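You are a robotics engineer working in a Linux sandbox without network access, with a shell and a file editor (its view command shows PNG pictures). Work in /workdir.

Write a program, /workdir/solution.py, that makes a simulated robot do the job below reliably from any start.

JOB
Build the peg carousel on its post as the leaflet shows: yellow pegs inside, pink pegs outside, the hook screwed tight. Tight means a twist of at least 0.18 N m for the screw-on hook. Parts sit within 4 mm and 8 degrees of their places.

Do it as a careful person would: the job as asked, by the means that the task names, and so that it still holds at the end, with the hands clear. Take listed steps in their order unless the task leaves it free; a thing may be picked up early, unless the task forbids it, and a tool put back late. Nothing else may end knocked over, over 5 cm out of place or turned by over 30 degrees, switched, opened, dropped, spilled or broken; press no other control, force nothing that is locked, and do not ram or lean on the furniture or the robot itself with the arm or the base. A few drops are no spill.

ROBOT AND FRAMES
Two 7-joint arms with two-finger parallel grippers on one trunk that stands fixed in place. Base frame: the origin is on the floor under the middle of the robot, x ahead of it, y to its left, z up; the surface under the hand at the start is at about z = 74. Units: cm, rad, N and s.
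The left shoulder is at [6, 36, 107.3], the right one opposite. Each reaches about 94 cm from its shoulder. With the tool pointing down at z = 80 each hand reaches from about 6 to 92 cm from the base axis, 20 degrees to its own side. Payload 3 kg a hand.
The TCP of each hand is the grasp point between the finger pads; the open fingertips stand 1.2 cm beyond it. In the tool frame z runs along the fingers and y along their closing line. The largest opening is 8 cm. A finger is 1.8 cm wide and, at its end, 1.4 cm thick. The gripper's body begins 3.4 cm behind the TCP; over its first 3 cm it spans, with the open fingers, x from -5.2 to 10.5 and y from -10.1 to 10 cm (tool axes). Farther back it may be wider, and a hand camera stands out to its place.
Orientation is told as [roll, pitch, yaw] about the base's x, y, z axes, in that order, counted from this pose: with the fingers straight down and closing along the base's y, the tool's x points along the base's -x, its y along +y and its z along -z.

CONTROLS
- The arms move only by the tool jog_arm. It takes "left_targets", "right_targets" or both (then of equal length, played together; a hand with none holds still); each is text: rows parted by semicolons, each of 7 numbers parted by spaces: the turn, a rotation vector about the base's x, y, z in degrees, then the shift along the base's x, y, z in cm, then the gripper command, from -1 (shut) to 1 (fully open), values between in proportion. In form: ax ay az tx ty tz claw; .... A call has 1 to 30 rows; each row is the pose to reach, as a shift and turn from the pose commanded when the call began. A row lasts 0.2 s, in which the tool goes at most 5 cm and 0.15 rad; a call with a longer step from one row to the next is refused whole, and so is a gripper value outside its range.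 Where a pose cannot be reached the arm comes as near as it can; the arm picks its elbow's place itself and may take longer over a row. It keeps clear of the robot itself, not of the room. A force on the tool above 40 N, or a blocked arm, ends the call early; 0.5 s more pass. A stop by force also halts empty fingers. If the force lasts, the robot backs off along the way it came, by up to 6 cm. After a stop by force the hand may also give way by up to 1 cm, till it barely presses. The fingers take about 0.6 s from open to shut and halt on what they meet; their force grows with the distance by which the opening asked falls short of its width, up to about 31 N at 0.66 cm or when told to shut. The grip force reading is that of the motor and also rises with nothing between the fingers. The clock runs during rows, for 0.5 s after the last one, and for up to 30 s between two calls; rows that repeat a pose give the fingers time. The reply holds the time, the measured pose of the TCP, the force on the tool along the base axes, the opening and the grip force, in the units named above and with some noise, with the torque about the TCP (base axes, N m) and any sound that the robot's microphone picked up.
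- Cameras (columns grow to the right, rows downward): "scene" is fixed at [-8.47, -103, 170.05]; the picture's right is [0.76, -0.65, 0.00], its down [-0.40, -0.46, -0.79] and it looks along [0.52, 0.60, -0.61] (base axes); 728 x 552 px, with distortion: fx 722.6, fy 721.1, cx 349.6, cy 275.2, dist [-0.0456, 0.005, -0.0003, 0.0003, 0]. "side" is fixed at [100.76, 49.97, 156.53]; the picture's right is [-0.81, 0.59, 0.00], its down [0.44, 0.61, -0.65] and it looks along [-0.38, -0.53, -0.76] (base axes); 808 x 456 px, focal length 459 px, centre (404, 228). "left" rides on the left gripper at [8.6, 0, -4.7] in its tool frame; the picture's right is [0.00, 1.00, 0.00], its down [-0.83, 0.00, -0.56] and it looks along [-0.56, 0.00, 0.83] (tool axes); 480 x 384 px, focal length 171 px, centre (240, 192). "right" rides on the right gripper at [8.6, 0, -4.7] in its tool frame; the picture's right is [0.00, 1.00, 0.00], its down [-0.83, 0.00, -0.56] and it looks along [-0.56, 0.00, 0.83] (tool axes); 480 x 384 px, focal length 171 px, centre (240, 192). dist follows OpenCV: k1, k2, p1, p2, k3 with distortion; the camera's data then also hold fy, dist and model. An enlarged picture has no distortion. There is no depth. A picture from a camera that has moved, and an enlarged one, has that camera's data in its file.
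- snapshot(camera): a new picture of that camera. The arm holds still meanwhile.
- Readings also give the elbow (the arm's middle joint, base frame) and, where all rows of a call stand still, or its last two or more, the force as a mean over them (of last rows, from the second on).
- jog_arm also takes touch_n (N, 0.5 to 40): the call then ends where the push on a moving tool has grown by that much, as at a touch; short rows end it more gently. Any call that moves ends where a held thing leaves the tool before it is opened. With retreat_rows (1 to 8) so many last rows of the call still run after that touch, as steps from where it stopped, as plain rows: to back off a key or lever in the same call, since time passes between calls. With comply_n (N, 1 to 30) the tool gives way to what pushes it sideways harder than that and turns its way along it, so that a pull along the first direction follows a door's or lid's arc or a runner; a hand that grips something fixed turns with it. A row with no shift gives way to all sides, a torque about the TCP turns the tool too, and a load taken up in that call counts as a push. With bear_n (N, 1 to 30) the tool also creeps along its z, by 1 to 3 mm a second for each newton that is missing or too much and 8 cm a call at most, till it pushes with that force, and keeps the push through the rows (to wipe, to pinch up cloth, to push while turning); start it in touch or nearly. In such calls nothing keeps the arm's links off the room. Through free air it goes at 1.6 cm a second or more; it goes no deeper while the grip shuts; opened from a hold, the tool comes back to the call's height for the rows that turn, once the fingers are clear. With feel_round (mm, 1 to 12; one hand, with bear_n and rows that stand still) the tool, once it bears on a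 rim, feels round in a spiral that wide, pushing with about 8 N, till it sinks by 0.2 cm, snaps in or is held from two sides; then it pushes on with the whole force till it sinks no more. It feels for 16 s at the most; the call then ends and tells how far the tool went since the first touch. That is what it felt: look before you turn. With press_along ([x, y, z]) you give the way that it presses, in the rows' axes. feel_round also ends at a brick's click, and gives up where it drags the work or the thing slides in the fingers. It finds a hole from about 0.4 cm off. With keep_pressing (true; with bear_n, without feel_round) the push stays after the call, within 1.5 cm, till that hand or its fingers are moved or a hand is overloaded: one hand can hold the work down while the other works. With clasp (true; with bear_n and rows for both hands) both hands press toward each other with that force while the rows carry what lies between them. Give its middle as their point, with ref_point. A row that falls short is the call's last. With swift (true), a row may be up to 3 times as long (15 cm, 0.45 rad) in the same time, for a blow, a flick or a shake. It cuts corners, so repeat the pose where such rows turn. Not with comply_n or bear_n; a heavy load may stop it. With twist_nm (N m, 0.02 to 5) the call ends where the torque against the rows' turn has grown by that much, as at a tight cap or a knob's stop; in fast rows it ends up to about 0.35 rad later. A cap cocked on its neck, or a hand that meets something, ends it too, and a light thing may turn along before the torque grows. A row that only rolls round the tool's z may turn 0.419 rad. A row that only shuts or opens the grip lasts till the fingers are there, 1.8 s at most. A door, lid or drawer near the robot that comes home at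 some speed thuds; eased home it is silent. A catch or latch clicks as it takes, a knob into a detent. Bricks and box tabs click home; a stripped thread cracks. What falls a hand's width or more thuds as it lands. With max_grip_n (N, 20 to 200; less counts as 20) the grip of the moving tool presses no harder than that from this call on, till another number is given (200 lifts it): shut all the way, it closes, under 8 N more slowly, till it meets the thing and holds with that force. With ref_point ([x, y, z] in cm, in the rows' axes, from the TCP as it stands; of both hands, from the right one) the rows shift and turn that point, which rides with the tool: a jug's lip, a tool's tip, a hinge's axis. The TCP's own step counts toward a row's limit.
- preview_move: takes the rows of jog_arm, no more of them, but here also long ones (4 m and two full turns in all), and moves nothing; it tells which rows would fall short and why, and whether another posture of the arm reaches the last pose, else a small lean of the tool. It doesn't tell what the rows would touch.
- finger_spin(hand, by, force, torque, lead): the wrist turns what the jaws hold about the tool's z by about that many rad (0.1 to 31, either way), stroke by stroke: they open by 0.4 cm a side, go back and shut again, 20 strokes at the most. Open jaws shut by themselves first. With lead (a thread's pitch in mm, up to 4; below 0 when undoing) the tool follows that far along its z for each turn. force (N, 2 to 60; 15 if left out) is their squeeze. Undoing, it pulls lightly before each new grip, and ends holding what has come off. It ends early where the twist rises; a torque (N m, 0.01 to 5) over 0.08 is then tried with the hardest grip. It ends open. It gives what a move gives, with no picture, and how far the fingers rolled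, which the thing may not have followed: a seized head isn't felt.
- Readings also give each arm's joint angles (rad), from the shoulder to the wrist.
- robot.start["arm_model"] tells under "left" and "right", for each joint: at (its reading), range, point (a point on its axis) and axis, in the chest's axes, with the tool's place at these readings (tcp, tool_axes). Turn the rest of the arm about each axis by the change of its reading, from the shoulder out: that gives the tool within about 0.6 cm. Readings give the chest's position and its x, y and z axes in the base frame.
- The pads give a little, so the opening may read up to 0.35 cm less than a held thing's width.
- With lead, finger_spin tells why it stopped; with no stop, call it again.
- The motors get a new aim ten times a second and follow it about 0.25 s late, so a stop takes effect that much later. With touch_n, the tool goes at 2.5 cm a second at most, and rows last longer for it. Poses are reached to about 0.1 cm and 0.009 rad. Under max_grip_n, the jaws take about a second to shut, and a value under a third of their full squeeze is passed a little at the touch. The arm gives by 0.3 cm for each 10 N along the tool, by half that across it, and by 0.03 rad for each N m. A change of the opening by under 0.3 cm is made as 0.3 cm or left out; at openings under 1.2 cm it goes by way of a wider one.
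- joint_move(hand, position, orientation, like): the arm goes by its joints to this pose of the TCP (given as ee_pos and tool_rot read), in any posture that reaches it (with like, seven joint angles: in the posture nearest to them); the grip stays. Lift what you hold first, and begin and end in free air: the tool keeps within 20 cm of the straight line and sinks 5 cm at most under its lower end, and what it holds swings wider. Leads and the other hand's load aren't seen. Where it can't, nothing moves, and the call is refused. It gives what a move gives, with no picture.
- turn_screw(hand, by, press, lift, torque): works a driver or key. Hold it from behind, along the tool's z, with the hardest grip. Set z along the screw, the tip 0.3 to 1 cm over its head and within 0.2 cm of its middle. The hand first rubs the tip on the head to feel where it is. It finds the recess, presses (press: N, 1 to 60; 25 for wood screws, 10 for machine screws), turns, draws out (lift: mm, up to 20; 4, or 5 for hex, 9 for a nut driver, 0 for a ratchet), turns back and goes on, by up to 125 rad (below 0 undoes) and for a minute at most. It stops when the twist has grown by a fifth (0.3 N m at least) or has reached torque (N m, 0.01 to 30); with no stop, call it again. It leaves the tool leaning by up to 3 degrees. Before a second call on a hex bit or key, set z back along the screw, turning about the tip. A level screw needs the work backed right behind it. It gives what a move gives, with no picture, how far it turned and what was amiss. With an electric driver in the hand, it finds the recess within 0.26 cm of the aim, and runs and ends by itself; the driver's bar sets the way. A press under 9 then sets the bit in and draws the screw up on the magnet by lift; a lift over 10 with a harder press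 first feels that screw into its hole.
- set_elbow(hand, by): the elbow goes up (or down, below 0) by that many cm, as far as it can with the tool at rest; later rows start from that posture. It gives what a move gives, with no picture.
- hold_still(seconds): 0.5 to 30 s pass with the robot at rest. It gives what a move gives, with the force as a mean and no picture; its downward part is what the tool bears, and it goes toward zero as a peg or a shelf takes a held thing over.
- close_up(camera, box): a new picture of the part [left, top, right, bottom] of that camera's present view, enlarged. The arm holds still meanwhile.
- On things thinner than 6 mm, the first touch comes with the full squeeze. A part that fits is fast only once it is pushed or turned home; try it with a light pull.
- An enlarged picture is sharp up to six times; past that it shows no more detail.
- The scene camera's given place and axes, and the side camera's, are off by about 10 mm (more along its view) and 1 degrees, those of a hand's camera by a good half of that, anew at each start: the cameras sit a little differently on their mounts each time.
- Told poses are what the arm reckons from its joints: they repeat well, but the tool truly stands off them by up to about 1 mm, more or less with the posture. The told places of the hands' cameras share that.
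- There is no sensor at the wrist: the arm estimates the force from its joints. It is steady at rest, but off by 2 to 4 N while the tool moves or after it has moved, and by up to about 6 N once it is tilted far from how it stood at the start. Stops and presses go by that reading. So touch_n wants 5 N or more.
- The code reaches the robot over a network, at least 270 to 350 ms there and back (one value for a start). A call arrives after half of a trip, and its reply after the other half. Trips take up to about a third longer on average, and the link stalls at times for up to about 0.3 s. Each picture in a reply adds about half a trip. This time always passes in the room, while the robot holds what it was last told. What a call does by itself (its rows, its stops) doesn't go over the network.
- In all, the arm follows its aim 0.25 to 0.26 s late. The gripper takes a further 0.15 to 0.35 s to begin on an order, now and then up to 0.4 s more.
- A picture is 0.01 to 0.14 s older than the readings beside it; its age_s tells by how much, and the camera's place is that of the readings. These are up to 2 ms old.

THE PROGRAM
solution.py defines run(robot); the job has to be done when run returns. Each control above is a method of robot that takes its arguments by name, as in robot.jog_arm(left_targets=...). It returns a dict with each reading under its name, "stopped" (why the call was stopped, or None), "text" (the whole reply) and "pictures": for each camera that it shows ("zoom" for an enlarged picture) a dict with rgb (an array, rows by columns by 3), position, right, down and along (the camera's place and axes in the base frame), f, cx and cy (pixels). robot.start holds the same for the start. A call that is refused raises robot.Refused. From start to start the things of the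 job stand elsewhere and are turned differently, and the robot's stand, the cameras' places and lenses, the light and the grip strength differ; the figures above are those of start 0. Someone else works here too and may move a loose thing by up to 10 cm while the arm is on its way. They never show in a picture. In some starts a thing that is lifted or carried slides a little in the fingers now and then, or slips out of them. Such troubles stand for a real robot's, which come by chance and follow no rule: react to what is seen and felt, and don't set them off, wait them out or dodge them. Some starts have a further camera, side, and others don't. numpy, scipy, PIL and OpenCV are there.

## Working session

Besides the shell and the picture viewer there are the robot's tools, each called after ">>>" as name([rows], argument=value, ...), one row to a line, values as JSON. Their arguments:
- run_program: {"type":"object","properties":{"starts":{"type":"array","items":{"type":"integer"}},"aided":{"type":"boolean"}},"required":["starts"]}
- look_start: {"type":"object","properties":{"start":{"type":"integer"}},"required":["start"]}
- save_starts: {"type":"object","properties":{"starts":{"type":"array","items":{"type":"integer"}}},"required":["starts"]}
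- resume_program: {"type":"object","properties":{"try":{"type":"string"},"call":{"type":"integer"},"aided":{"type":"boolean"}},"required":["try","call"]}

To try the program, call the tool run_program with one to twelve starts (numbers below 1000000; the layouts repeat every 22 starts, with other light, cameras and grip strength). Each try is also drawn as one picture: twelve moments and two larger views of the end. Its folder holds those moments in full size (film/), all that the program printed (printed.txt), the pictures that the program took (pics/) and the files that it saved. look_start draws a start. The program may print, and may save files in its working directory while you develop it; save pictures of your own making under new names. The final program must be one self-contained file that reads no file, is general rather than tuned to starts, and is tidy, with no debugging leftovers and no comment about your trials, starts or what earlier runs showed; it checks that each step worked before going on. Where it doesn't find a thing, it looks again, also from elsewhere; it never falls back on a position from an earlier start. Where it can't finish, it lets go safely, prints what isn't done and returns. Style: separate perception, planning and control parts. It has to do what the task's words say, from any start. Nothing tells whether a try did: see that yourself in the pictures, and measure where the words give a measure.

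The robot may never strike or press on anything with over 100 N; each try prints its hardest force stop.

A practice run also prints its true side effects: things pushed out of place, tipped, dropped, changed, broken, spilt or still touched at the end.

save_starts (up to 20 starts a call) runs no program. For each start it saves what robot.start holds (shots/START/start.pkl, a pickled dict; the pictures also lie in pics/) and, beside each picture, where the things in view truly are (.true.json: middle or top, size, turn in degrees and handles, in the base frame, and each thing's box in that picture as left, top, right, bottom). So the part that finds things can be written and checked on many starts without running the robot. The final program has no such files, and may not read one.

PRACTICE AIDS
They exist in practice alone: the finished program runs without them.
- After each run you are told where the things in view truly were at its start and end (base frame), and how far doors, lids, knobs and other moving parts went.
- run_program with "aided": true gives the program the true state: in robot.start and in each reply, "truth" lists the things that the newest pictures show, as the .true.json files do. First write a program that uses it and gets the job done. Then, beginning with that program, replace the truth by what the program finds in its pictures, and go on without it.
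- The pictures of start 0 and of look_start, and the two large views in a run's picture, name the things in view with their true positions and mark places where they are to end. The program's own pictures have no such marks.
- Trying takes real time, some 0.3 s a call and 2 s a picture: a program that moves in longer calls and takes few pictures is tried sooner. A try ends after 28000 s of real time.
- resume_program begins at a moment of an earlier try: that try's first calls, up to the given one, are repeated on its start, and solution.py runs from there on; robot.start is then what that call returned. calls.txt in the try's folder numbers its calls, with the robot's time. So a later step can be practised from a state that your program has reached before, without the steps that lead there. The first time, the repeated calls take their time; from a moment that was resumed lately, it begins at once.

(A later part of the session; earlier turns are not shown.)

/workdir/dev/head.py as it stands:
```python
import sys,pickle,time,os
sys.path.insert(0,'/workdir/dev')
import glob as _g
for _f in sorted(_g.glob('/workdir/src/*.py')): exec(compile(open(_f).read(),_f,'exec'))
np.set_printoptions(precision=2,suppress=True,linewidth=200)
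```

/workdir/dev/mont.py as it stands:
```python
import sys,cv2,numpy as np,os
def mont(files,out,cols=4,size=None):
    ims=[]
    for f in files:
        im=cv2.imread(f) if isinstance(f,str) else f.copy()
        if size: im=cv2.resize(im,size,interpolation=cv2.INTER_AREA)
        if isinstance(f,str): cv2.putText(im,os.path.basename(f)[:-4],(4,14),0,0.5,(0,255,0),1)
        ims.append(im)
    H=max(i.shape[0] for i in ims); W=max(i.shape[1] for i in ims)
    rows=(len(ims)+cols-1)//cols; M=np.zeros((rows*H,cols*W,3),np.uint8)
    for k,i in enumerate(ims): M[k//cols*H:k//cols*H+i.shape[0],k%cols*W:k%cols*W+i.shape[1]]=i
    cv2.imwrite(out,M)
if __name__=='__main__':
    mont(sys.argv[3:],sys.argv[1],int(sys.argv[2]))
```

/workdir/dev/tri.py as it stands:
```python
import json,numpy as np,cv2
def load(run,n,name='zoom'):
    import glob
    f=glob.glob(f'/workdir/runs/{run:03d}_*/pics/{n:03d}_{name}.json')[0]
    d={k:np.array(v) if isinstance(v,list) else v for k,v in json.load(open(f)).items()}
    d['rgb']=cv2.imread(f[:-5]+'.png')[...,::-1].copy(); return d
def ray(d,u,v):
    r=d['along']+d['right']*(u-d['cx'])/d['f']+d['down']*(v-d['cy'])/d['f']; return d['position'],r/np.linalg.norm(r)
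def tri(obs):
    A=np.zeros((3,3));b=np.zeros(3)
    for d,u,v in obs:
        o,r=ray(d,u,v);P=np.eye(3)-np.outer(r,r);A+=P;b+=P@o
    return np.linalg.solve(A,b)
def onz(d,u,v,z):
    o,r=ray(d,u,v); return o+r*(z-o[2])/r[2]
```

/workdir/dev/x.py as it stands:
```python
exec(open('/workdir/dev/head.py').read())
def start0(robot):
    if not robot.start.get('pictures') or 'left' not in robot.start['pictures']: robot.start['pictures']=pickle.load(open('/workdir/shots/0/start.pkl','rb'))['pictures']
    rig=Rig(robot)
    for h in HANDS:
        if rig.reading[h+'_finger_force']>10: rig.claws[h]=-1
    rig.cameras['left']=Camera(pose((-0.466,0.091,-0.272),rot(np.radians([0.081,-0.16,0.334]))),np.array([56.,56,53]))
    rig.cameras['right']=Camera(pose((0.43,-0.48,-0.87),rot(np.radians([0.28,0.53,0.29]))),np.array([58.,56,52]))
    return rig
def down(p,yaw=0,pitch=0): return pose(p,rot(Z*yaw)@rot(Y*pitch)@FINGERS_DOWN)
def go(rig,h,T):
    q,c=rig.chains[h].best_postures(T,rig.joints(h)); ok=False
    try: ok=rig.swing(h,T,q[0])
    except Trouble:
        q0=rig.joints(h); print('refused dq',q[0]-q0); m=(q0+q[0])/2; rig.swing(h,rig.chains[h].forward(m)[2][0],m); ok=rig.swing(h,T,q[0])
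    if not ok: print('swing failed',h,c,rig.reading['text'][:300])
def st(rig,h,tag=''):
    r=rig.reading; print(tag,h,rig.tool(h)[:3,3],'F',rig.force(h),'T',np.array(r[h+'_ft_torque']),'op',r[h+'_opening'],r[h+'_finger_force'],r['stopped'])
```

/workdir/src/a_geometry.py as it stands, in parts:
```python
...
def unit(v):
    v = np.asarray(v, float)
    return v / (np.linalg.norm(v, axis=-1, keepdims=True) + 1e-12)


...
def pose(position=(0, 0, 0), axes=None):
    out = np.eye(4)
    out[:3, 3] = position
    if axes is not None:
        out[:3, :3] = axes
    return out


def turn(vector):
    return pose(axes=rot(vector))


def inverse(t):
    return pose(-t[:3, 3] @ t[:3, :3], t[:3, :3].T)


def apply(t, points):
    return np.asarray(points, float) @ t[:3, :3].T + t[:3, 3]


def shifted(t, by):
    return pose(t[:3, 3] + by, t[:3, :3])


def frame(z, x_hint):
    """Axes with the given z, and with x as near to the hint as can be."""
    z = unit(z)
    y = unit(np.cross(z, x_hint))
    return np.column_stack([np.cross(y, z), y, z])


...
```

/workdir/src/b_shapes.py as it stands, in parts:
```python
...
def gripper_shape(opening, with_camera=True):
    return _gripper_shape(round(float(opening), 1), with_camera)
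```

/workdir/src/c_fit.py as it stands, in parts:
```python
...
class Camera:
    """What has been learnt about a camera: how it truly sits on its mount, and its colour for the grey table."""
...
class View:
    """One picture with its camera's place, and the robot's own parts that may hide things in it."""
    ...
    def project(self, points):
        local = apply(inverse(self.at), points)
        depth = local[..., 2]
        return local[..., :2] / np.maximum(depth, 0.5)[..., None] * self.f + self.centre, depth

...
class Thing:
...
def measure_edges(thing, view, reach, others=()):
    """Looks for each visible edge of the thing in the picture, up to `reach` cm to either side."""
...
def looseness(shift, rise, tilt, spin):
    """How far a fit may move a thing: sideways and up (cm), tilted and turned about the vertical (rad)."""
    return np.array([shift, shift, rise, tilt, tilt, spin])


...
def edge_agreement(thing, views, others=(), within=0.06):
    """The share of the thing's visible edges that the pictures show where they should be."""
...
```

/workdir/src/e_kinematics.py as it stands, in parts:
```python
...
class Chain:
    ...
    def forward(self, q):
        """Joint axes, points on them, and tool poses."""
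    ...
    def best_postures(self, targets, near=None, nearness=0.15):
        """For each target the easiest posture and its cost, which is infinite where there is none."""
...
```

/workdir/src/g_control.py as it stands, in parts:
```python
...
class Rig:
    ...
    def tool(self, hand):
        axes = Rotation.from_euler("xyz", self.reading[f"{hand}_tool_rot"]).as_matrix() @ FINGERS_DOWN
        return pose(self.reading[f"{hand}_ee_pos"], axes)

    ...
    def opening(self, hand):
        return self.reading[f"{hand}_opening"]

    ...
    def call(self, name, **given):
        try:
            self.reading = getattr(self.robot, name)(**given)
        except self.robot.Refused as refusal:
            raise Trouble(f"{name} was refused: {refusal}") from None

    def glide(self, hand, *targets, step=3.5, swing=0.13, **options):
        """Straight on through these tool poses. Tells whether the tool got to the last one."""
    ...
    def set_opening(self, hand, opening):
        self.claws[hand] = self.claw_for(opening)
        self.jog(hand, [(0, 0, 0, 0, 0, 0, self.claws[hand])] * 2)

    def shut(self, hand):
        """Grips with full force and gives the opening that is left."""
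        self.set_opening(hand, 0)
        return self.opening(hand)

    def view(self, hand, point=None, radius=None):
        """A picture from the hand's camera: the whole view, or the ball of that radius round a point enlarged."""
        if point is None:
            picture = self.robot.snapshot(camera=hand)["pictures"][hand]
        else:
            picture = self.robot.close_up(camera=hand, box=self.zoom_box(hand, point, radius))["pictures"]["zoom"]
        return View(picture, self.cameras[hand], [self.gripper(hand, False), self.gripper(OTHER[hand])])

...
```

>>> resume_program(try="011_start0", call=34)

```text
start 0: the program ran to its end; ended at 119 s after 42 calls; force stops 0; side effects: none; picture: runs/012_start0/film.png
truly, at the start (base frame, cm): carousel hub middle [46.0, 14.9, 77.7], turned -71.0 degrees; carousel arm middle [58.8, -22.2, 75.4], turned 120.0 degrees; carousel arm middle [50.6, -37.9, 75.4], turned -92.0 degrees; carousel arm middle [75.6, -19.2, 75.4], turned -79.0 degrees; carousel arm middle [85.7, -52.7, 75.4], turned -55.0 degrees; carousel arm middle [71.7, -38.9, 75.4], turned 104.0 degrees; carousel arm middle [46.5, -11.7, 75.4], turned -175.0 degrees; swivel peg middle [50.8, 3.7, 74.8], turned -8.0 degrees; swivel peg middle [56.1, 5.1, 74.8], turned -170.0 degrees; swivel peg middle [63.2, -2.2, 74.8], turned 109.0 degrees; swivel peg middle [57.2, -6.6, 74.8], turned -180.0 degrees; swivel peg middle [79.9, -4.8, 74.8], turned 101.0 degrees; swivel peg middle [82.0, -15.6, 74.8], turned 140.0 degrees; swivel peg middle [74.5, -4.4, 74.9], turned 5.0 degrees; swivel peg middle [79.8, 25.9, 74.8], turned 148.0 degrees; swivel peg middle [69.8, -16.2, 74.9], turned -33.0 degrees
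truly, at the end (base frame, cm): carousel hub middle [63.0, -15.1, 86.3], turned -90.0 degrees; carousel arm middle [58.8, -22.2, 75.4], turned 120.0 degrees; carousel arm middle [63.0, -24.3, 86.5], turned -90.0 degrees; carousel arm middle [75.6, -19.2, 75.4], turned -79.0 degrees; carousel arm middle [85.7, -52.7, 75.4], turned -55.0 degrees; carousel arm middle [71.7, -38.9, 75.4], turned 104.0 degrees; carousel arm middle [46.5, -11.7, 75.4], turned -175.0 degrees; swivel peg middle [50.8, 3.7, 74.8], turned -8.0 degrees; swivel peg middle [56.1, 5.1, 74.8], turned -170.0 degrees; swivel peg middle [63.2, -2.2, 74.8], turned 109.0 degrees; swivel peg middle [57.2, -6.6, 74.8], turned -180.0 degrees; swivel peg middle [79.9, -4.8, 74.8], turned 101.0 degrees; swivel peg middle [82.0, -15.6, 74.8], turned 140.0 degrees; swivel peg middle [74.5, -4.4, 74.9], turned 5.0 degrees; swivel peg middle [79.8, 25.9, 74.8], turned 148.0 degrees; swivel peg middle [69.8, -16.2, 74.9], turned -33.0 degrees
[0.07 0.02 6.82] [-0.34 -0.05 60.05] [ 62.89 -15.01  86.75] [-0. -0.  1.] -90.24076746386385
pre left [ 63.09 -14.99  92.26] F [0.  0.5 0.4] T [-0.11  0.09 -0.02] op 1.5 30.8 None
2.4 left [ 63.1  -14.98  91.8 ] F [ 0.5  0.1 -0.3] T [-0.04  0.05 -0.03] op 1.5 31.7 None
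2.0 left [ 63.07 -15.05  91.41] F [ 0.7  1.9 -0.2] T [0.08 0.06 0.02] op 1.5 31.1 None
1.6 left [ 63.08 -15.04  90.91] F [ 2.   1.3 -1.3] T [0.03 0.16 0.04] op 1.5 31.4 None
1.2 left [ 63.15 -15.06  90.7 ] F [ 1.9  0.9 -0.7] T [-0.01  0.1  -0.02] op 1.5 31.1 None
0.8 left [ 63.11 -15.06  90.28] F [ 1.6  2.4 -0.1] T [0.09 0.   0.02] op 1.5 31.2 None
0.4 left [ 63.03 -15.    89.74] F [ 1.2  0.5 -1.3] T [-0.03 -0.16 -0.11] op 1.5 31.3 None
0.15 left [ 63.12 -15.03  89.55] F [ 1.1  2.9 -1.2] T [ 0.06 -0.05 -0.06] op 1.5 30.8 None
0 left [ 63.1  -15.09  89.52] F [ 1.1  3.4 -0.3] T [0.11 0.   0.  ] op 1.5 31.2 None
-0.15 left [ 63.08 -15.02  89.42] F [-0.5  3.4  3.5] T [ 0.1  -0.03  0.04] op 1.5 31.0 None
-0.3 left [ 63.11 -15.04  89.43] F [-2.3  4.8  8.3] T [0.04 0.01 0.06] op 1.5 31.2 None
[ 62.97 -14.9   82.56] [ 0. -0.  1.] -91.99733561388284
arm [ 50.54 -37.93  75.33] -91.96151045716888 1.0
2.65
in hand [-0.09 -0.02 -0.11] [-0.09  0.4   0.1 ]
[ 62.96 -14.96  82.5 ] [ 0.   -0.02  1.  ] -92.22669297016661
pre right [ 62.64 -22.62  89.99] F [0.9 1.4 0.7] T [-0.24  0.26  0.07] op 2.65 30.9 None
2.8 right [ 62.66 -22.54  89.48] F [ 0.9  0.3 -0.3] T [-0.08  0.01  0.04] op 2.65 31.0 None
2.5 right [ 62.71 -22.6   89.35] F [-0.2  0.5  0.1] T [-0.04 -0.24  0.01] op 2.65 31.1 None
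2.2 right [ 62.69 -22.58  88.95] F [0.8 0.1 0.9] T [-0.07  0.    0.06] op 2.65 30.7 None
1.8 right [ 62.66 -22.63  88.57] F [2.5 1.5 0.3] T [0.01 0.12 0.03] op 2.65 30.8 None
1.2 right [ 62.63 -22.61  87.99] F [1.1 1.3 0.2] T [-0.03 -0.21  0.08] op 2.65 31.1 None
0.8 right [ 62.8  -22.59  87.56] F [ 1.   0.5 -0.3] T [-0.22  0.09 -0.07] op 2.65 31.0 None
0.4 right [ 62.62 -22.58  87.2 ] F [3.1 0.5 1.1] T [ 0.06 -0.01  0.07] op 2.65 31.3 None
0.15 right [ 62.67 -22.62  86.79] F [ 1.8  1.7 -1.7] T [-0.02  0.02  0.09] op 2.65 31.2 None
0 right [ 62.69 -22.62  86.84] F [ 1.4  0.8 -1.4] T [-0.02 -0.01  0.09] op 2.65 31.4 None
-0.15 right [ 62.7  -22.62  86.74] F [ 1.6 -0.4  2.4] T [0.07 0.09 0.19] op 2.65 31.3 None
-0.3 right [ 62.76 -22.62  86.71] F [ 1.3 -1.1  7. ] T [ 0.02 -0.02  0.15] op 2.65 30.7 None
[3.58 0.14 2.93] [-0.79  1.57  2.16]
```

```bash
cd /workdir
cat > solution.py <<'E'
exec(open('/workdir/dev/x.py').read())
def run(robot):
    rig=start0(robot); h='right'
    rig.set_opening(h,5); rig.glide(h,shifted(rig.tool(h),Z*5))
    K0=pose((50.9,-22.4,76.9),frame((-1,0.04,-.12),(0,0,1)))
    Gg=pose((0,0,0))
    def giver(K): 
        a=K[:3,2]; return pose(apply(K,(0,0,1.9)),frame(-unit(Z-a*a[2]),-a))
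    T=down((47,-24,92),np.pi/2,.3); go(rig,h,T); vs=[rig.view(h,apply(K0,(0,0,3.5)),5)]
    go(rig,h,shifted(giver(K0),Z*18)); go(rig,h,shifted(giver(K0),Z*18+X*-6)); vs.append(rig.view(h,apply(K0,(0,0,3.5)),5))
    best=[]
    for r in np.arange(0,6.28,.52):
        K=Thing('hook',HOOK,K0@turn(Z*r),'white'); fit([K],vs); best.append((edge_agreement(K,vs),r,K))
    print([round(b[0],2) for b in best]); K=max(best,key=lambda b:b[0])[2]; print(K.at)
    G=giver(K.at); rig.glide(h,shifted(G,Z*18),G@pose((0,0,-5)),G@pose((0,0,-1)),G); st(rig,h); print(rig.shut(h)); g=inverse(rig.tool(h))@K.at
    rig.glide(h,shifted(G,Z*20))
    G=down((48,-2,99),np.pi/2,-np.pi/4); go(rig,h,G); t=rig.tool(h); K.at=t@g
    v=rig.view(h,K.middle,5); fit([K],[v],looseness(.5,.5,.1,.1)); print('slip',gap(K.at,t@g),edge_agreement(K,[v]))
    Rs=[K.at@turn(Z*a)@pose((0,0,6.9),np.diag([1.,-1,-1])) for a in(0,np.pi)]
    q,c=rig.chains['left'].best_postures(np.array(Rs)); print(c); R=Rs[int(c.argmin())]
    h='left'; rig.set_opening(h,2.8); go(rig,h,R@pose((0,0,-7))); v2=rig.view(h,K.middle,5); k=K.at.copy(); fit([K],[v2],looseness(.5,.5,.05,.05)); print('recv',gap(K.at,k),edge_agreement(K,[v2]))
    rig.glide(h,R@pose((0,0,-1)),R); print(rig.shut(h)); st(rig,h); st(rig,'right'); rig.set_opening('right',5); st(rig,h)
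    rig.glide('right',G@pose((0,0,-8))); go(rig,'right',down((40,-42,110)))
    g=inverse(R)@k
    T=down((63,-15.1,82.6+7.4+6.9+2),np.radians(-130)); go(rig,h,T); t=rig.tool(h); K.at=t@g
    v=rig.view(h,K.middle,5); fit([K],[v],looseness(.5,.5,.1,.1)); g2=inverse(t)@K.at; print('in hand',g2[:3,3],g2[:3,2],edge_agreement(K,[v]))
    rig.view(h); pickle.dump(g2,open('/workdir/dev/g2.pkl','wb'))
E
```

```text
(no output)
```

>>> resume_program(try="012_start0", call=76)

```text
start 0: the program ran to its end; ended at 162 s after 23 calls; force stops 0; side effects: pc hook is still touched; picture: runs/013_start0/film.png
truly, at the start (base frame, cm): carousel hub middle [46.0, 14.9, 77.7], turned -71.0 degrees; carousel arm middle [58.8, -22.2, 75.4], turned 120.0 degrees; carousel arm middle [50.6, -37.9, 75.4], turned -92.0 degrees; carousel arm middle [75.6, -19.2, 75.4], turned -79.0 degrees; carousel arm middle [85.7, -52.7, 75.4], turned -55.0 degrees; carousel arm middle [71.7, -38.9, 75.4], turned 104.0 degrees; carousel arm middle [46.5, -11.7, 75.4], turned -175.0 degrees; swivel peg middle [50.8, 3.7, 74.8], turned -8.0 degrees; swivel peg middle [56.1, 5.1, 74.8], turned -170.0 degrees; swivel peg middle [63.2, -2.2, 74.8], turned 109.0 degrees; swivel peg middle [57.2, -6.6, 74.8], turned -180.0 degrees; swivel peg middle [79.9, -4.8, 74.8], turned 101.0 degrees; swivel peg middle [82.0, -15.6, 74.8], turned 140.0 degrees; swivel peg middle [74.5, -4.4, 74.9], turned 5.0 degrees; swivel peg middle [79.8, 25.9, 74.8], turned 148.0 degrees; swivel peg middle [69.8, -16.2, 74.9], turned -33.0 degrees
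truly, at the end (base frame, cm): carousel hub middle [63.0, -15.1, 86.3], turned -90.0 degrees; carousel arm middle [58.8, -22.2, 75.4], turned 120.0 degrees; carousel arm middle [63.0, -24.3, 86.5], turned -90.0 degrees; carousel arm middle [75.6, -19.2, 75.4], turned -79.0 degrees; carousel arm middle [85.7, -52.7, 75.4], turned -55.0 degrees; carousel arm middle [71.7, -38.9, 75.4], turned 104.0 degrees; carousel arm middle [46.5, -11.7, 75.4], turned -175.0 degrees; swivel peg middle [50.8, 3.7, 74.8], turned -8.0 degrees; swivel peg middle [56.1, 5.1, 74.8], turned -170.0 degrees; swivel peg middle [63.2, -2.2, 74.8], turned 109.0 degrees; swivel peg middle [57.2, -6.6, 74.8], turned -180.0 degrees; swivel peg middle [79.9, -4.8, 74.8], turned 101.0 degrees; swivel peg middle [82.0, -15.6, 74.8], turned 140.0 degrees; swivel peg middle [74.5, -4.4, 74.9], turned 5.0 degrees; swivel peg middle [79.8, 25.9, 74.8], turned 148.0 degrees; swivel peg middle [69.8, -16.2, 74.9], turned -33.0 degrees
[np.float64(0.9), np.float64(0.9), np.float64(0.63), np.float64(0.62), np.float64(0.68), np.float64(0.72), np.float64(0.84), np.float64(0.65), np.float64(0.64), np.float64(0.6), np.float64(0.66), np.float64(0.7), np.float64(0.9)]
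[[ -0.16   0.03  -0.99  50.92]
 [ -0.01   1.     0.03 -22.23]
 [  0.99   0.01  -0.16  77.  ]
 [  0.     0.     0.     1.  ]]
 right [ 49.   -22.11  76.67] F [1.2 0.8 0.3] T [-0.19  0.23  0.12] op 5.06 0.1 None
2.92
slip (np.float64(0.3041950334300043), np.float64(0.07925575861919452)) 0.2777633955899632
[0.31 0.27]
recv (np.float64(0.876317349444881), np.float64(0.10260851288916802)) 0.6939464611284607
0.83
 left [ 47.81   1.68 101.86] F [ 2.5 -0.8  0.6] T [0.   0.4  0.14] op 0.83 29.9 None
 right [47.96 -1.93 98.97] F [-2.2 -0.6 -0.2] T [ 0.04 -0.09 -0.09] op 2.92 31.3 None
 left [ 47.73   1.65 101.86] F [ 0.3 -1.4  0.7] T [0.08 0.34 0.08] op 0.83 31.0 None
in hand [ 0.23 -0.06  6.5 ] [ 0.01  0.01 -1.  ] 0.6405256895133762
```

```bash
cd /workdir; python3 dev/mont.py dev/m.png 3 $(ls runs/013_start0/pics/*.png | grep -v 000_ ); tail -5 runs/013_start0/calls.txt | tr '\n' ';'
```

```text
95 153.4 s jog_arm;96 156.7 s joint_move;97 160.1 s joint_move;98 160.5 s close_up;99 161.1 s snapshot;
```

View /workdir/dev/m.png

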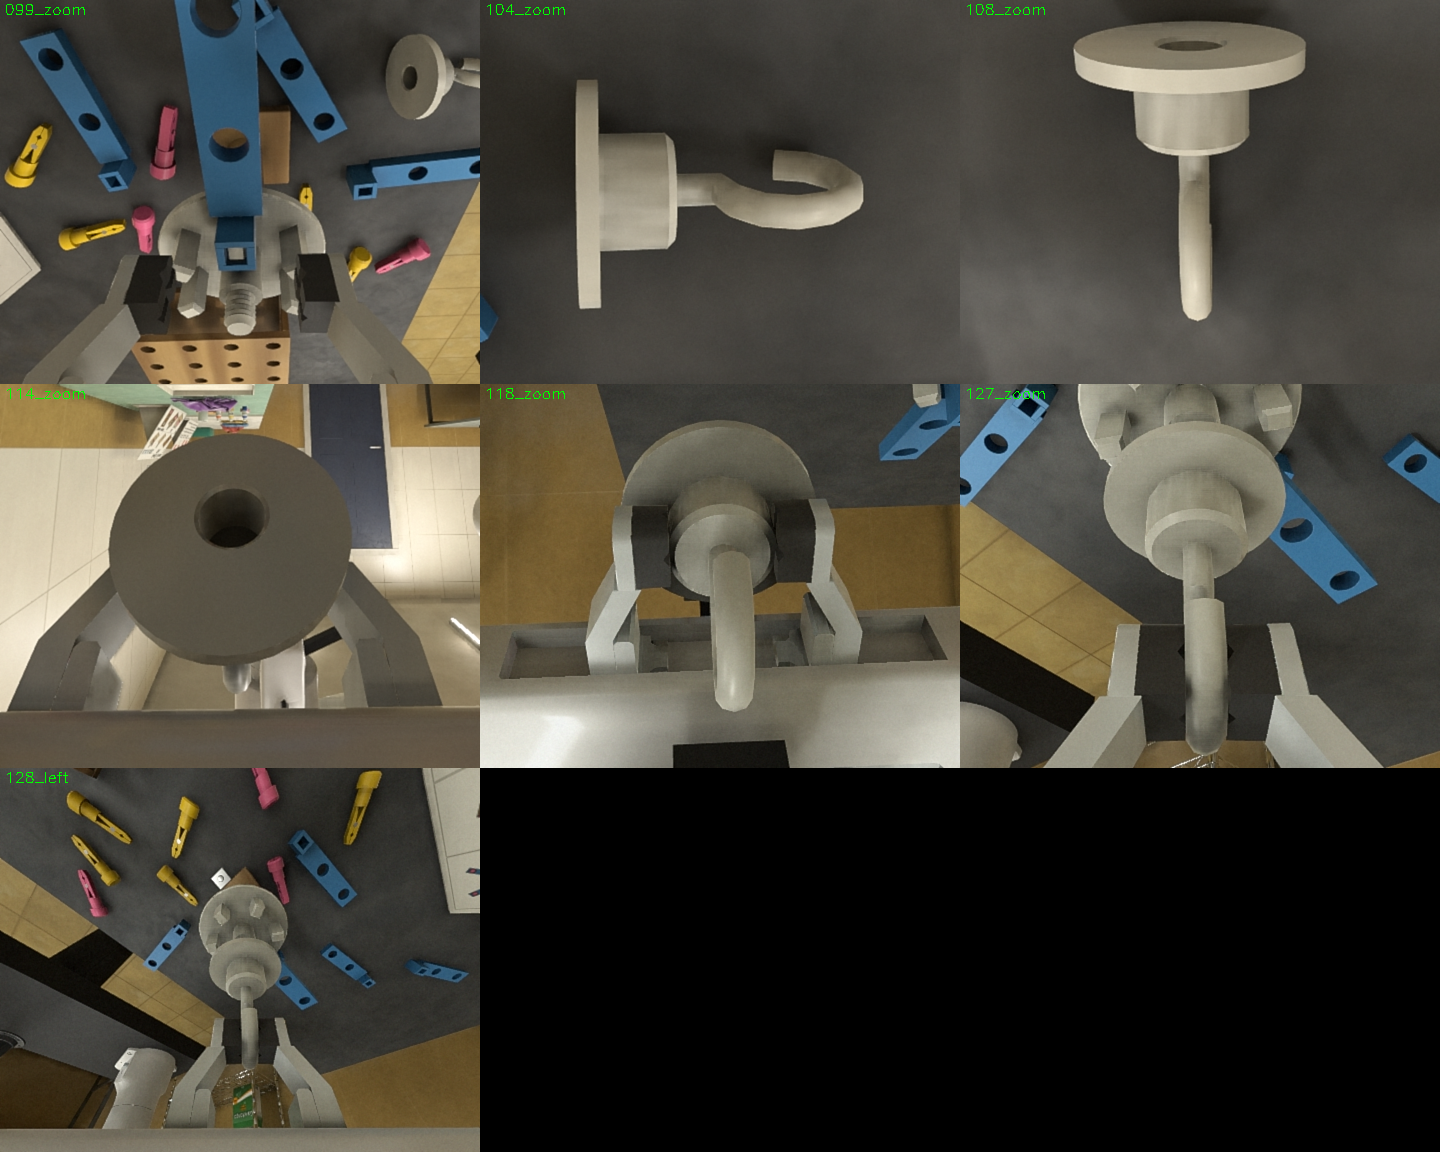

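```bash
cd /workdir; cat >> dev/x.py <<'E'
from tri import load
from mont import mont
def draw(view,things,others=(),reach=0.15):
    im=view.rgb[...,::-1].copy()
    for t in things:
        e=measure_edges(t,view,reach,[o for o in (*things,*others) if o is not t])
        if e is None: continue
        for p,w,o in zip(view.project(e.points)[0],e.weight,e.offset):
            cv2.circle(im,(int((p[0]-.5)*16),int((p[1]-.5)*16)),16,(0,255,0) if w>.2 and abs(o)<.05 else (0,0,255),-1,cv2.LINE_AA,4)
    return im
CL=lambda:Camera(pose((-0.466,0.091,-0.272),rot(np.radians([0.081,-0.16,0.334]))),np.array([56.,56,53]))
CR=lambda:Camera(pose((0.43,-0.48,-0.87),rot(np.radians([0.28,0.53,0.29]))),np.array([58.,56,52]))
E
cat > dev/t.py <<'E'
exec(open('/workdir/dev/x.py').read())
ims=[]
K0=np.array([[-0.16,0.03,-0.99,50.92],[-0.01,1,0.03,-22.23],[0.99,0.01,-0.16,77.],[0,0,0,1]]); K0[:3,:3]=Rotation.from_matrix(K0[:3,:3]).as_matrix()
K=Thing('hook',HOOK,K0,'white'); vs=[View(load(13,n),CR()) for n in(104,108)]; fit([K],vs); ims+=[draw(v,[K]) for v in vs]
a=K.at[:3,2]; G=pose(apply(K.at,(0,0,1.9)),frame(-unit(Z-a*a[2]),-a)); g=inverse(G)@K.at
G=down((48,-2,99),np.pi/2,-np.pi/4); K.at=G@g
for v in(View(load(13,114),CR(),[Thing('g',gripper_shape(2.92,False),G)]),View(load(13,118),CL(),[Thing('g',gripper_shape(2.92,False),G)])):
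    ims.append(draw(v,[K])); 
K.colour=None; vs=[View(load(13,114),CR(),[Thing('g',gripper_shape(2.92,False),G)]),View(load(13,118),CL(),[Thing('g',gripper_shape(2.92,False),G)])]
fit([K],vs,looseness(.5,.5,.1,.1)); print(gap(K.at,G@g),inverse(G)@K.at); 
T=down((63,-15.1,82.6+7.4+6.9+2),np.radians(-130)); K.at=T@pickle.load(open('dev/g2.pkl','rb'))
v=View(load(13,127),CL(),[Thing('g',gripper_shape(.83,False),T)]); ims.append(draw(v,[K]))
H=Thing('hub',HUB,pose((63,-15.1,82.6),rot(Z*-np.pi/2)),None); ims.append(draw(View(load(13,99),CR()),[H,Thing('arm',ARM,H.at@pose((3.5,0,2.9)),'blue')]))
mont(ims,'dev/m.png',3)
E
python3 dev/t.py
```

```text
(np.float64(0.17646519273113753), np.float64(0.016935978347749018)) [[-0.01 -0.01 -1.    1.94]
 [ 0.   -1.    0.01 -0.03]
 [-1.   -0.    0.01  0.17]
 [ 0.    0.    0.    1.  ]]
```

View /workdir/dev/m.png

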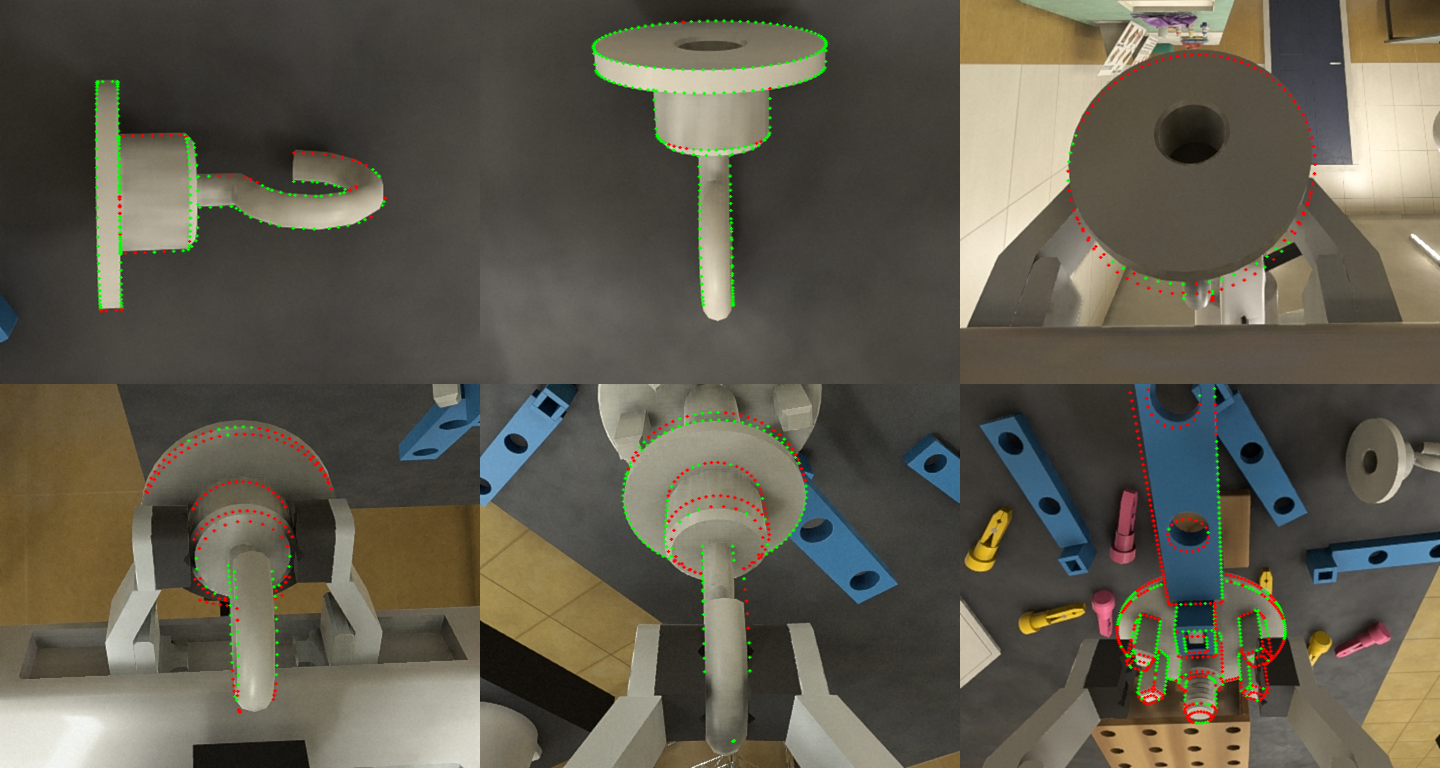

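```bash
cd /workdir; cat > solution.py <<'E'
exec(open('/workdir/dev/x.py').read())
def run(robot):
    rig=start0(robot); h='left'; g=pickle.load(open('/workdir/dev/g2.pkl','rb'))
    g=pose((0,0,6.9),Rotation.from_matrix(np.round(g[:3,:3])).as_matrix())
    go(rig,h,down((45,-35+50,99),np.radians(40))); t=rig.tool(h); K=Thing('hook',HOOK,t@g,None)
    v=rig.view(h,apply(K.at,(0,0,2)),4.5); fit([K],[v],looseness(.5,.5,.1,.1),reaches=(.4,.25,.15,.1)); g=inverse(t)@K.at; print('in hand',g[:3,3],g[:3,2],edge_agreement(K,[v])); cv2.imwrite('d.png',draw(v,[K]))
    T=down((63.05,-15.05,82.6+7.4+6.9),np.radians(40)); goal=pose((63.05,-15.05,90),(T@np.round(g))[:3,:3])@inverse(g)
    rig.glide(h,shifted(goal,Z*4)); rig.glide(h,shifted(goal,Z*.5)); rig.glide(h,shifted(goal,Z*-2),touch_n=6,step=.3); st(rig,h,'touch'); print(goal[2,3])
    for k in range(6):
        rig.jog(h,[(0,0,-7.5*(i+1),0,0,0,-1) for i in range(4)],bear_n=4); st(rig,h,k)
    print(rig.reading['text'][:600])
    rig.set_opening(h,6); st(rig,h); v=rig.view(h,(63,-15,91),5)
E
```

```text
(no output)
```

>>> resume_program(try="013_start0", call=97)

```text
start 0: the program ran to its end; ended at 184 s after 13 calls; force stops 0; side effects: none; picture: runs/014_start0/film.png
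truly, at the start (base frame, cm): carousel hub middle [46.0, 14.9, 77.7], turned -71.0 degrees; carousel arm middle [58.8, -22.2, 75.4], turned 120.0 degrees; carousel arm middle [50.6, -37.9, 75.4], turned -92.0 degrees; carousel arm middle [75.6, -19.2, 75.4], turned -79.0 degrees; carousel arm middle [85.7, -52.7, 75.4], turned -55.0 degrees; carousel arm middle [71.7, -38.9, 75.4], turned 104.0 degrees; carousel arm middle [46.5, -11.7, 75.4], turned -175.0 degrees; swivel peg middle [50.8, 3.7, 74.8], turned -8.0 degrees; swivel peg middle [56.1, 5.1, 74.8], turned -170.0 degrees; swivel peg middle [63.2, -2.2, 74.8], turned 109.0 degrees; swivel peg middle [57.2, -6.6, 74.8], turned -180.0 degrees; swivel peg middle [79.9, -4.8, 74.8], turned 101.0 degrees; swivel peg middle [82.0, -15.6, 74.8], turned 140.0 degrees; swivel peg middle [74.5, -4.4, 74.9], turned 5.0 degrees; swivel peg middle [79.8, 25.9, 74.8], turned 148.0 degrees; swivel peg middle [69.8, -16.2, 74.9], turned -33.0 degrees
truly, at the end (base frame, cm): carousel hub middle [63.0, -15.1, 86.3], turned -90.0 degrees; carousel arm middle [58.8, -22.2, 75.4], turned 120.0 degrees; carousel arm middle [63.0, -24.3, 86.5], turned -90.0 degrees; carousel arm middle [75.6, -19.2, 75.4], turned -79.0 degrees; carousel arm middle [85.7, -52.7, 75.4], turned -55.0 degrees; carousel arm middle [71.7, -38.9, 75.4], turned 104.0 degrees; carousel arm middle [46.5, -11.7, 75.4], turned -175.0 degrees; swivel peg middle [50.8, 3.7, 74.8], turned -8.0 degrees; swivel peg middle [56.1, 5.1, 74.8], turned -170.0 degrees; swivel peg middle [63.0, -0.7, 74.9], turned 82.0 degrees; swivel peg middle [57.2, -6.6, 74.8], turned -180.0 degrees; swivel peg middle [85.6, -2.4, 74.8], turned 86.0 degrees; swivel peg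 middle [82.0, -15.6, 74.8], turned 140.0 degrees; swivel peg middle [76.4, 1.3, 74.8], turned -6.0 degrees; swivel peg middle [79.8, 25.9, 74.8], turned 148.0 degrees; swivel peg middle [69.8, -16.2, 74.9], turned -33.0 degrees
in hand [ 0.32 -0.03  6.45] [ 0.07  0.   -1.  ] 0.3342747249373467
touch left [ 63.66 -14.57  96.6 ] F [ 0.4 -0.5  0.7] T [ 0.12  0.1  -0.01] op 0.85 31.3 stopped in row 4 (left hand): the force on the tool changed by as much as was asked; the commanded pose now lies on the row's line, as far along as the tool got
96.41299303473944
0 left [ 63.63 -14.56  96.55] F [-0.6  1.   3.1] T [-0.09  0.05  0.06] op 0.85 31.0 None
1 left [ 63.6  -14.67  96.53] F [-0.7  0.1  4.5] T [-0.1   0.09  0.06] op 0.85 31.1 None
2 left [ 63.68 -14.56  96.39] F [-0.3  1.5  0.2] T [0.04 0.05 0.11] op 0.85 31.6 None
3 left [ 63.66 -14.52  95.76] F [1.1 0.2 0. ] T [-0.17  0.3   0.03] op 0.85 30.9 None
4 left [ 63.64 -14.5   95.05] F [0.4 0.7 0.6] T [-0.12  0.25  0.09] op 0.85 31.1 None
5 left [ 63.58 -14.51  94.62] F [ 0.6  0.7 -0.1] T [-0.16  0.26  0.  ] op 0.85 31.0 None
t: 181.1
left_ee_pos: [63.58, -14.51, 94.62]
left_tool_rot: [0.007, 0.07, -2.457]
left_wrist_force: [0.6, 0.7, -0.1]
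left_ft_torque: [-0.16, 0.26, 0.0]
left_opening: 0.85
left_finger_force: 31.0
left_joint angles: [0.396, 0.909, 0.562, 1.122, -0.538, 1.225, -1.501]
left_elbow: [31.31, 20.71, 121.2]
right_ee_pos: [39.98, -42.01, 109.99]
right_tool_rot: [0.002, 0.0, 0.002]
right_wrist_force: [0.9, 0.6, -0.7]
right_ft_torque: [-0.09, 0.0, 0.03]
right_opening: 5.01
right_finger_force: 0.0
right_joint angles: [-0.197, -0.665, 0.019, 2.615, 0.014, 1.192, -0.19]
right_elbow: [-6.72, -33.32, 137.31]
l
 left [ 63.6  -14.49  94.62] F [0.5 0.2 0.2] T [-0.04  0.27  0.03] op 5.96 0.0 None
```

```bash
cd /workdir; python3 dev/mont.py dev/m.png 3 runs/014_start0/d.png $(ls runs/014_start0/pics/*.png | grep -v 000_ |tail -2); ls runs/014_start0
```

```text
calls.txt
d.png
film
film.png
pics
printed.txt
solution.py
```

View /workdir/dev/m.png

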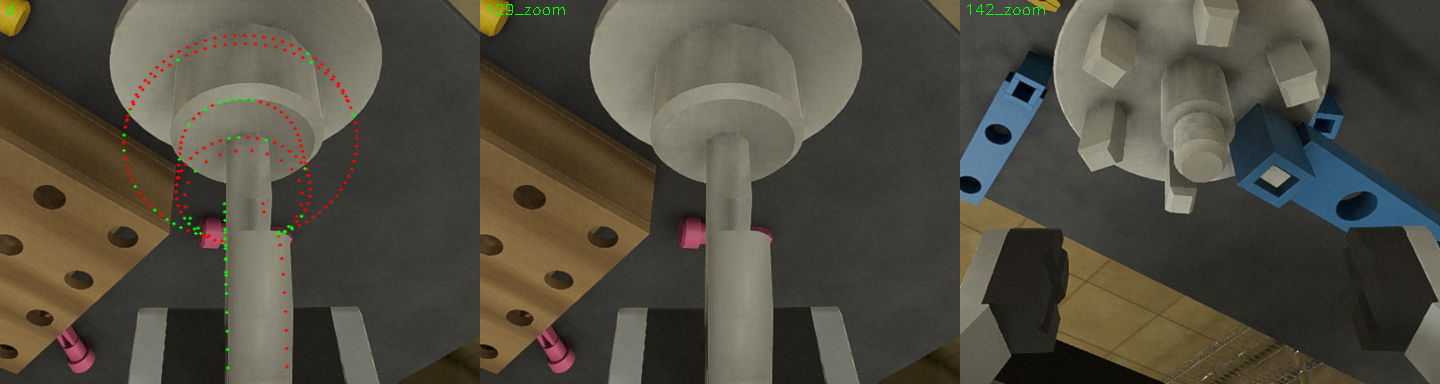

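```bash
cd /workdir; cat > dev/t.py <<'E'
exec(open('/workdir/dev/x.py').read())
s=pickle.load(open('shots/0/start.pkl','rb'))
class R: start=s
rig=Rig(R); ch=rig.chains['left']
T=down((63,-15.1,98.9),np.radians(-130)); T2=down((45,15,99),np.radians(40))
q0=ch.best_postures(T)[0][0]; q1=ch.best_postures(T2,q0)[0][0]
print(ch.forward(q0+np.linspace(0,1,9)[:,None]*(q1-q0))[2][:,:3,3].T)
g=pickle.load(open('dev/g2.pkl','rb')); g=pose((0,0,6.9),Rotation.from_matrix(np.round(g[:3,:3])).as_matrix()); print(g)
ims=[]
for v,t in((View(load(13,127),CL()),T),(View(load(14,129),CL()),T2)):
    v.blockers=[Thing('g',gripper_shape(.83,False),t)]; res=[]
    for a in np.arange(-.1,.45,.04):
      for dz in(-.3,0,.3):
        K=Thing('hook',HOOK,t@pose((0,0,dz))@turn(Y*a)@g,None); t0=time.time(); fit([K],[v],looseness(.5,.5,.1,.1),reaches=(.25,.15,.1)); res.append((edge_agreement(K,[v]),K))
    e,K=max(res,key=lambda r:r[0]); d=inverse(t)@K.at; print(e,d[:3,3],d[:3,2],apply(d,(0,0,7.1)),time.time()-t0); ims.append(draw(v,[K]))
mont(ims,'dev/m.png',3)
E
python3 dev/t.py
```

```text
[[ 63.    62.48  61.39  59.78  57.66  55.07  52.07  48.7   45.  ]
 [-15.1  -11.94  -8.51  -4.86  -1.04   2.91   6.93  10.97  15.  ]
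 [ 98.9  100.22 101.23 101.91 102.2  102.07 101.5  100.48  99.  ]]
[[-1.   0.   0.   0. ]
 [ 0.   1.   0.   0. ]
 [ 0.   0.  -1.   6.9]
 [ 0.   0.   0.   1. ]]
0.8834996063991732 [ 0.1  -0.06  6.47] [-0.07  0.01 -1.  ] [-0.41  0.03 -0.61] 0.01496577262878418
0.9276876849585163 [2.94 0.02 5.84] [-0.24 -0.01 -0.97] [ 1.22 -0.06 -1.04] 0.015899658203125
```

View /workdir/dev/m.png

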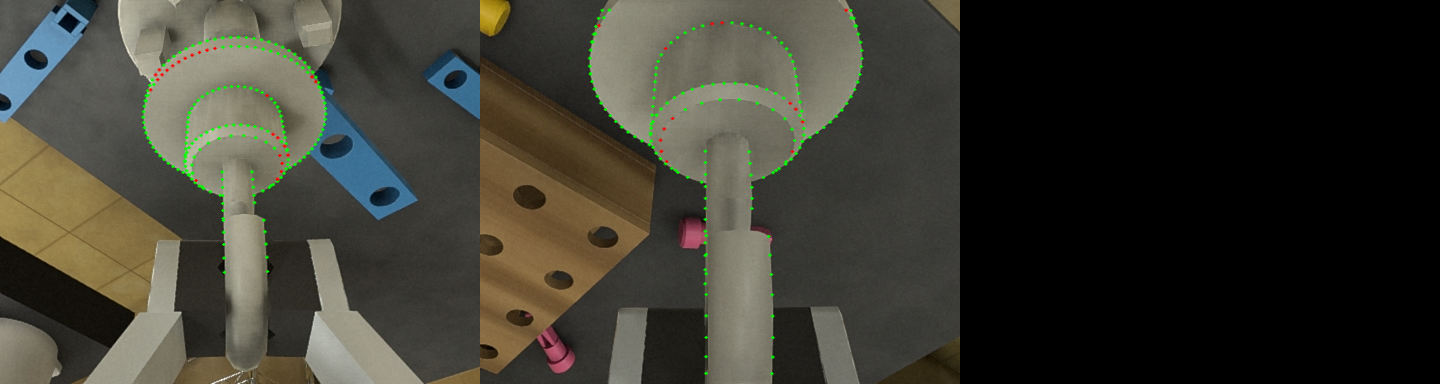

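```bash
cd /workdir; cat >> dev/x.py <<'E'
def inhand(rig,h,K,g,tag=''):
    t=rig.tool(h); v=rig.view(h,apply(t@g,K.shape.middle),6.5); res=[]
    for a in np.arange(-.3,.31,.06):
      for dz in(-.4,0,.4):
        k=Thing(K.kind,K.shape,t@pose((0,0,dz))@turn(Y*a)@g,None); fit([k],[v],looseness(.5,.5,.1,.1),reaches=(.25,.15,.1)); res.append((edge_agreement(k,[v]),k))
    e,k=max(res,key=lambda r:r[0]); d=inverse(t)@k.at; print(tag,'%.2f'%e,d[:3,3],d[:3,2],apply(d,(0,0,7.1)),rig.opening(h)); return d
E
cat > solution.py <<'E'
exec(open('/workdir/dev/x.py').read())
def run(robot):
    rig=start0(robot); h='left'; g=pose((0,0,6.5),FINGERS_DOWN); K=Thing('hook',HOOK,g)
    g=inhand(rig,h,K,g,'first')
    rig.call('hold_still',seconds=5); g=inhand(rig,h,K,g,'still')
    rig.glide(h,shifted(rig.tool(h),Z*6)); g=inhand(rig,h,K,g,'up')
    go(rig,h,down((55,-5,104),np.radians(40))); g=inhand(rig,h,K,g,'joint')
    go(rig,h,down((63,-15,104),np.radians(-130))); g=inhand(rig,h,K,g,'joint')
    rig.glide(h,down((55,-5,104),np.radians(-40)),down((55,-5,104),np.radians(40))); g=inhand(rig,h,K,g,'glide')
    goal=pose((63.05,-15.05,90),rot(Z*np.radians(40)))@inverse(g); print(goal[:3,2])
    rig.glide(h,shifted(goal,Z*4)); g=inhand(rig,h,K,g,'over');goal=pose((63.05,-15.05,90),rot(Z*np.radians(40)))@inverse(g)
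    rig.glide(h,shifted(goal,Z*.5)); rig.glide(h,shifted(goal,Z*-2),touch_n=6,step=.3); st(rig,h,'touch'); print(goal[2,3])
    for k in range(6):
        K.at=rig.tool(h)@g; p=K.at[:3,3]
        rig.jog(h,[(0,0,-7.5*(i+1),0,0,0,-1) for i in range(4)],bear_n=4,ref_point=(p-rig.tool(h)[:3,3]).tolist()); st(rig,h,k); print((rig.tool(h)@g)[:3,3])
    g=inhand(rig,h,K,g,'turned'); print((rig.tool(h)@g)[:3,3])
E
```

```text
(no output)
```

>>> resume_program(try="013_start0", call=97)

```text
start 0: the program ran to its end; ended at 207 s after 22 calls; force stops 0; side effects: pc hook is still touched; picture: runs/015_start0/film.png
truly, at the start (base frame, cm): carousel hub middle [46.0, 14.9, 77.7], turned -71.0 degrees; carousel arm middle [58.8, -22.2, 75.4], turned 120.0 degrees; carousel arm middle [50.6, -37.9, 75.4], turned -92.0 degrees; carousel arm middle [75.6, -19.2, 75.4], turned -79.0 degrees; carousel arm middle [85.7, -52.7, 75.4], turned -55.0 degrees; carousel arm middle [71.7, -38.9, 75.4], turned 104.0 degrees; carousel arm middle [46.5, -11.7, 75.4], turned -175.0 degrees; swivel peg middle [50.8, 3.7, 74.8], turned -8.0 degrees; swivel peg middle [56.1, 5.1, 74.8], turned -170.0 degrees; swivel peg middle [63.2, -2.2, 74.8], turned 109.0 degrees; swivel peg middle [57.2, -6.6, 74.8], turned -180.0 degrees; swivel peg middle [79.9, -4.8, 74.8], turned 101.0 degrees; swivel peg middle [82.0, -15.6, 74.8], turned 140.0 degrees; swivel peg middle [74.5, -4.4, 74.9], turned 5.0 degrees; swivel peg middle [79.8, 25.9, 74.8], turned 148.0 degrees; swivel peg middle [69.8, -16.2, 74.9], turned -33.0 degrees
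truly, at the end (base frame, cm): carousel hub middle [63.0, -15.1, 86.2], turned -92.0 degrees; carousel arm middle [58.8, -22.2, 75.4], turned 120.0 degrees; carousel arm middle [62.6, -24.3, 86.6], turned -92.0 degrees; carousel arm middle [75.6, -19.2, 75.4], turned -79.0 degrees; carousel arm middle [85.7, -52.7, 75.4], turned -55.0 degrees; carousel arm middle [71.7, -38.9, 75.4], turned 104.0 degrees; carousel arm middle [46.5, -11.7, 75.4], turned -175.0 degrees; swivel peg middle [50.8, 3.7, 74.8], turned -8.0 degrees; swivel peg middle [56.1, 5.1, 74.8], turned -170.0 degrees; swivel peg middle [63.2, -2.2, 74.8], turned 109.0 degrees; swivel peg middle [57.2, -6.6, 74.8], turned -180.0 degrees; swivel peg middle [79.9, -4.8, 74.8], turned 101.0 degrees; swivel peg middle [82.0, -15.6, 74.8], turned 140.0 degrees; swivel peg middle [74.5, -4.4, 74.9], turned 5.0 degrees; swivel peg middle [79.8, 25.9, 74.8], turned 148.0 degrees; swivel peg middle [69.8, -16.2, 74.9], turned -33.0 degrees
first 0.47 [ 0.74 -0.01  6.91] [-0.13  0.02 -0.99] [-0.22  0.11 -0.13] 0.85
still 0.63 [2.95 0.07 5.86] [-0.38 -0.01 -0.93] [ 0.29  0.02 -0.72] 0.85
up 0.91 [2.92 0.08 5.8 ] [-0.26 -0.01 -0.96] [ 1.04  0.03 -1.05] 0.85
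joint 0.87 [ 2.93 -0.01  5.87] [-0.24 -0.01 -0.97] [ 1.24 -0.05 -1.03] 0.85
joint 0.89 [2.79 0.07 5.9 ] [-0.23 -0.   -0.97] [ 1.13  0.04 -1.  ] 0.85
glide 0.87 [ 2.95 -0.    5.78] [-0.24 -0.   -0.97] [ 1.24 -0.02 -1.11] 0.85
[ 0.19  0.15 -0.97]
over 0.93 [2.95 0.01 5.88] [-0.24 -0.   -0.97] [ 1.27 -0.01 -1.02] 0.85
touch left [ 64.2  -14.12  95.53] F [ 0.2 -0.1  0.7] T [-0.04  0.14 -0.02] op 0.85 30.8 stopped in row 7 (left hand): the force on the tool changed by as much as was asked; the commanded pose now lies on the row's line, as far along as the tool got
96.4056286357275
0 left [ 64.44 -14.82  95.51] F [-2.3  2.   4.5] T [-0.12  0.25 -0.02] op 0.85 31.2 None
[ 62.98 -15.07  89.11]
1 left [ 64.38 -15.48  95.48] F [-1.2  0.   1.8] T [ 0.07  0.55 -0.07] op 0.85 30.9 None
[ 62.96 -15.    89.08]
2 left [ 63.96 -16.17  95.48] F [-0.4  1.5  2.8] T [ 0.13  0.38 -0.1 ] op 0.85 31.2 None
[ 63.01 -15.03  89.08]
3 left [ 63.32 -16.52  95.46] F [-1.   1.6  2.7] T [0.04 0.25 0.07] op 0.85 31.0 None
[ 63.04 -15.04  89.06]
4 left [ 62.55 -16.44  95.45] F [-0.1  0.1  2. ] T [-0.11  0.21  0.02] op 0.85 30.9 None
[ 63.05 -15.06  89.04]
5 left [ 61.87 -16.03  95.43] F [-0.5  1.1  3.9] T [ 0.03  0.14 -0.02] op 0.83 30.8 None
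[ 62.98 -15.09  89.02]
turned 0.93 [ 3.03 -0.04  5.86] [-0.25  0.01 -0.97] [ 1.23  0.02 -1.01] 0.83
[ 63.02 -15.    89.02]
```

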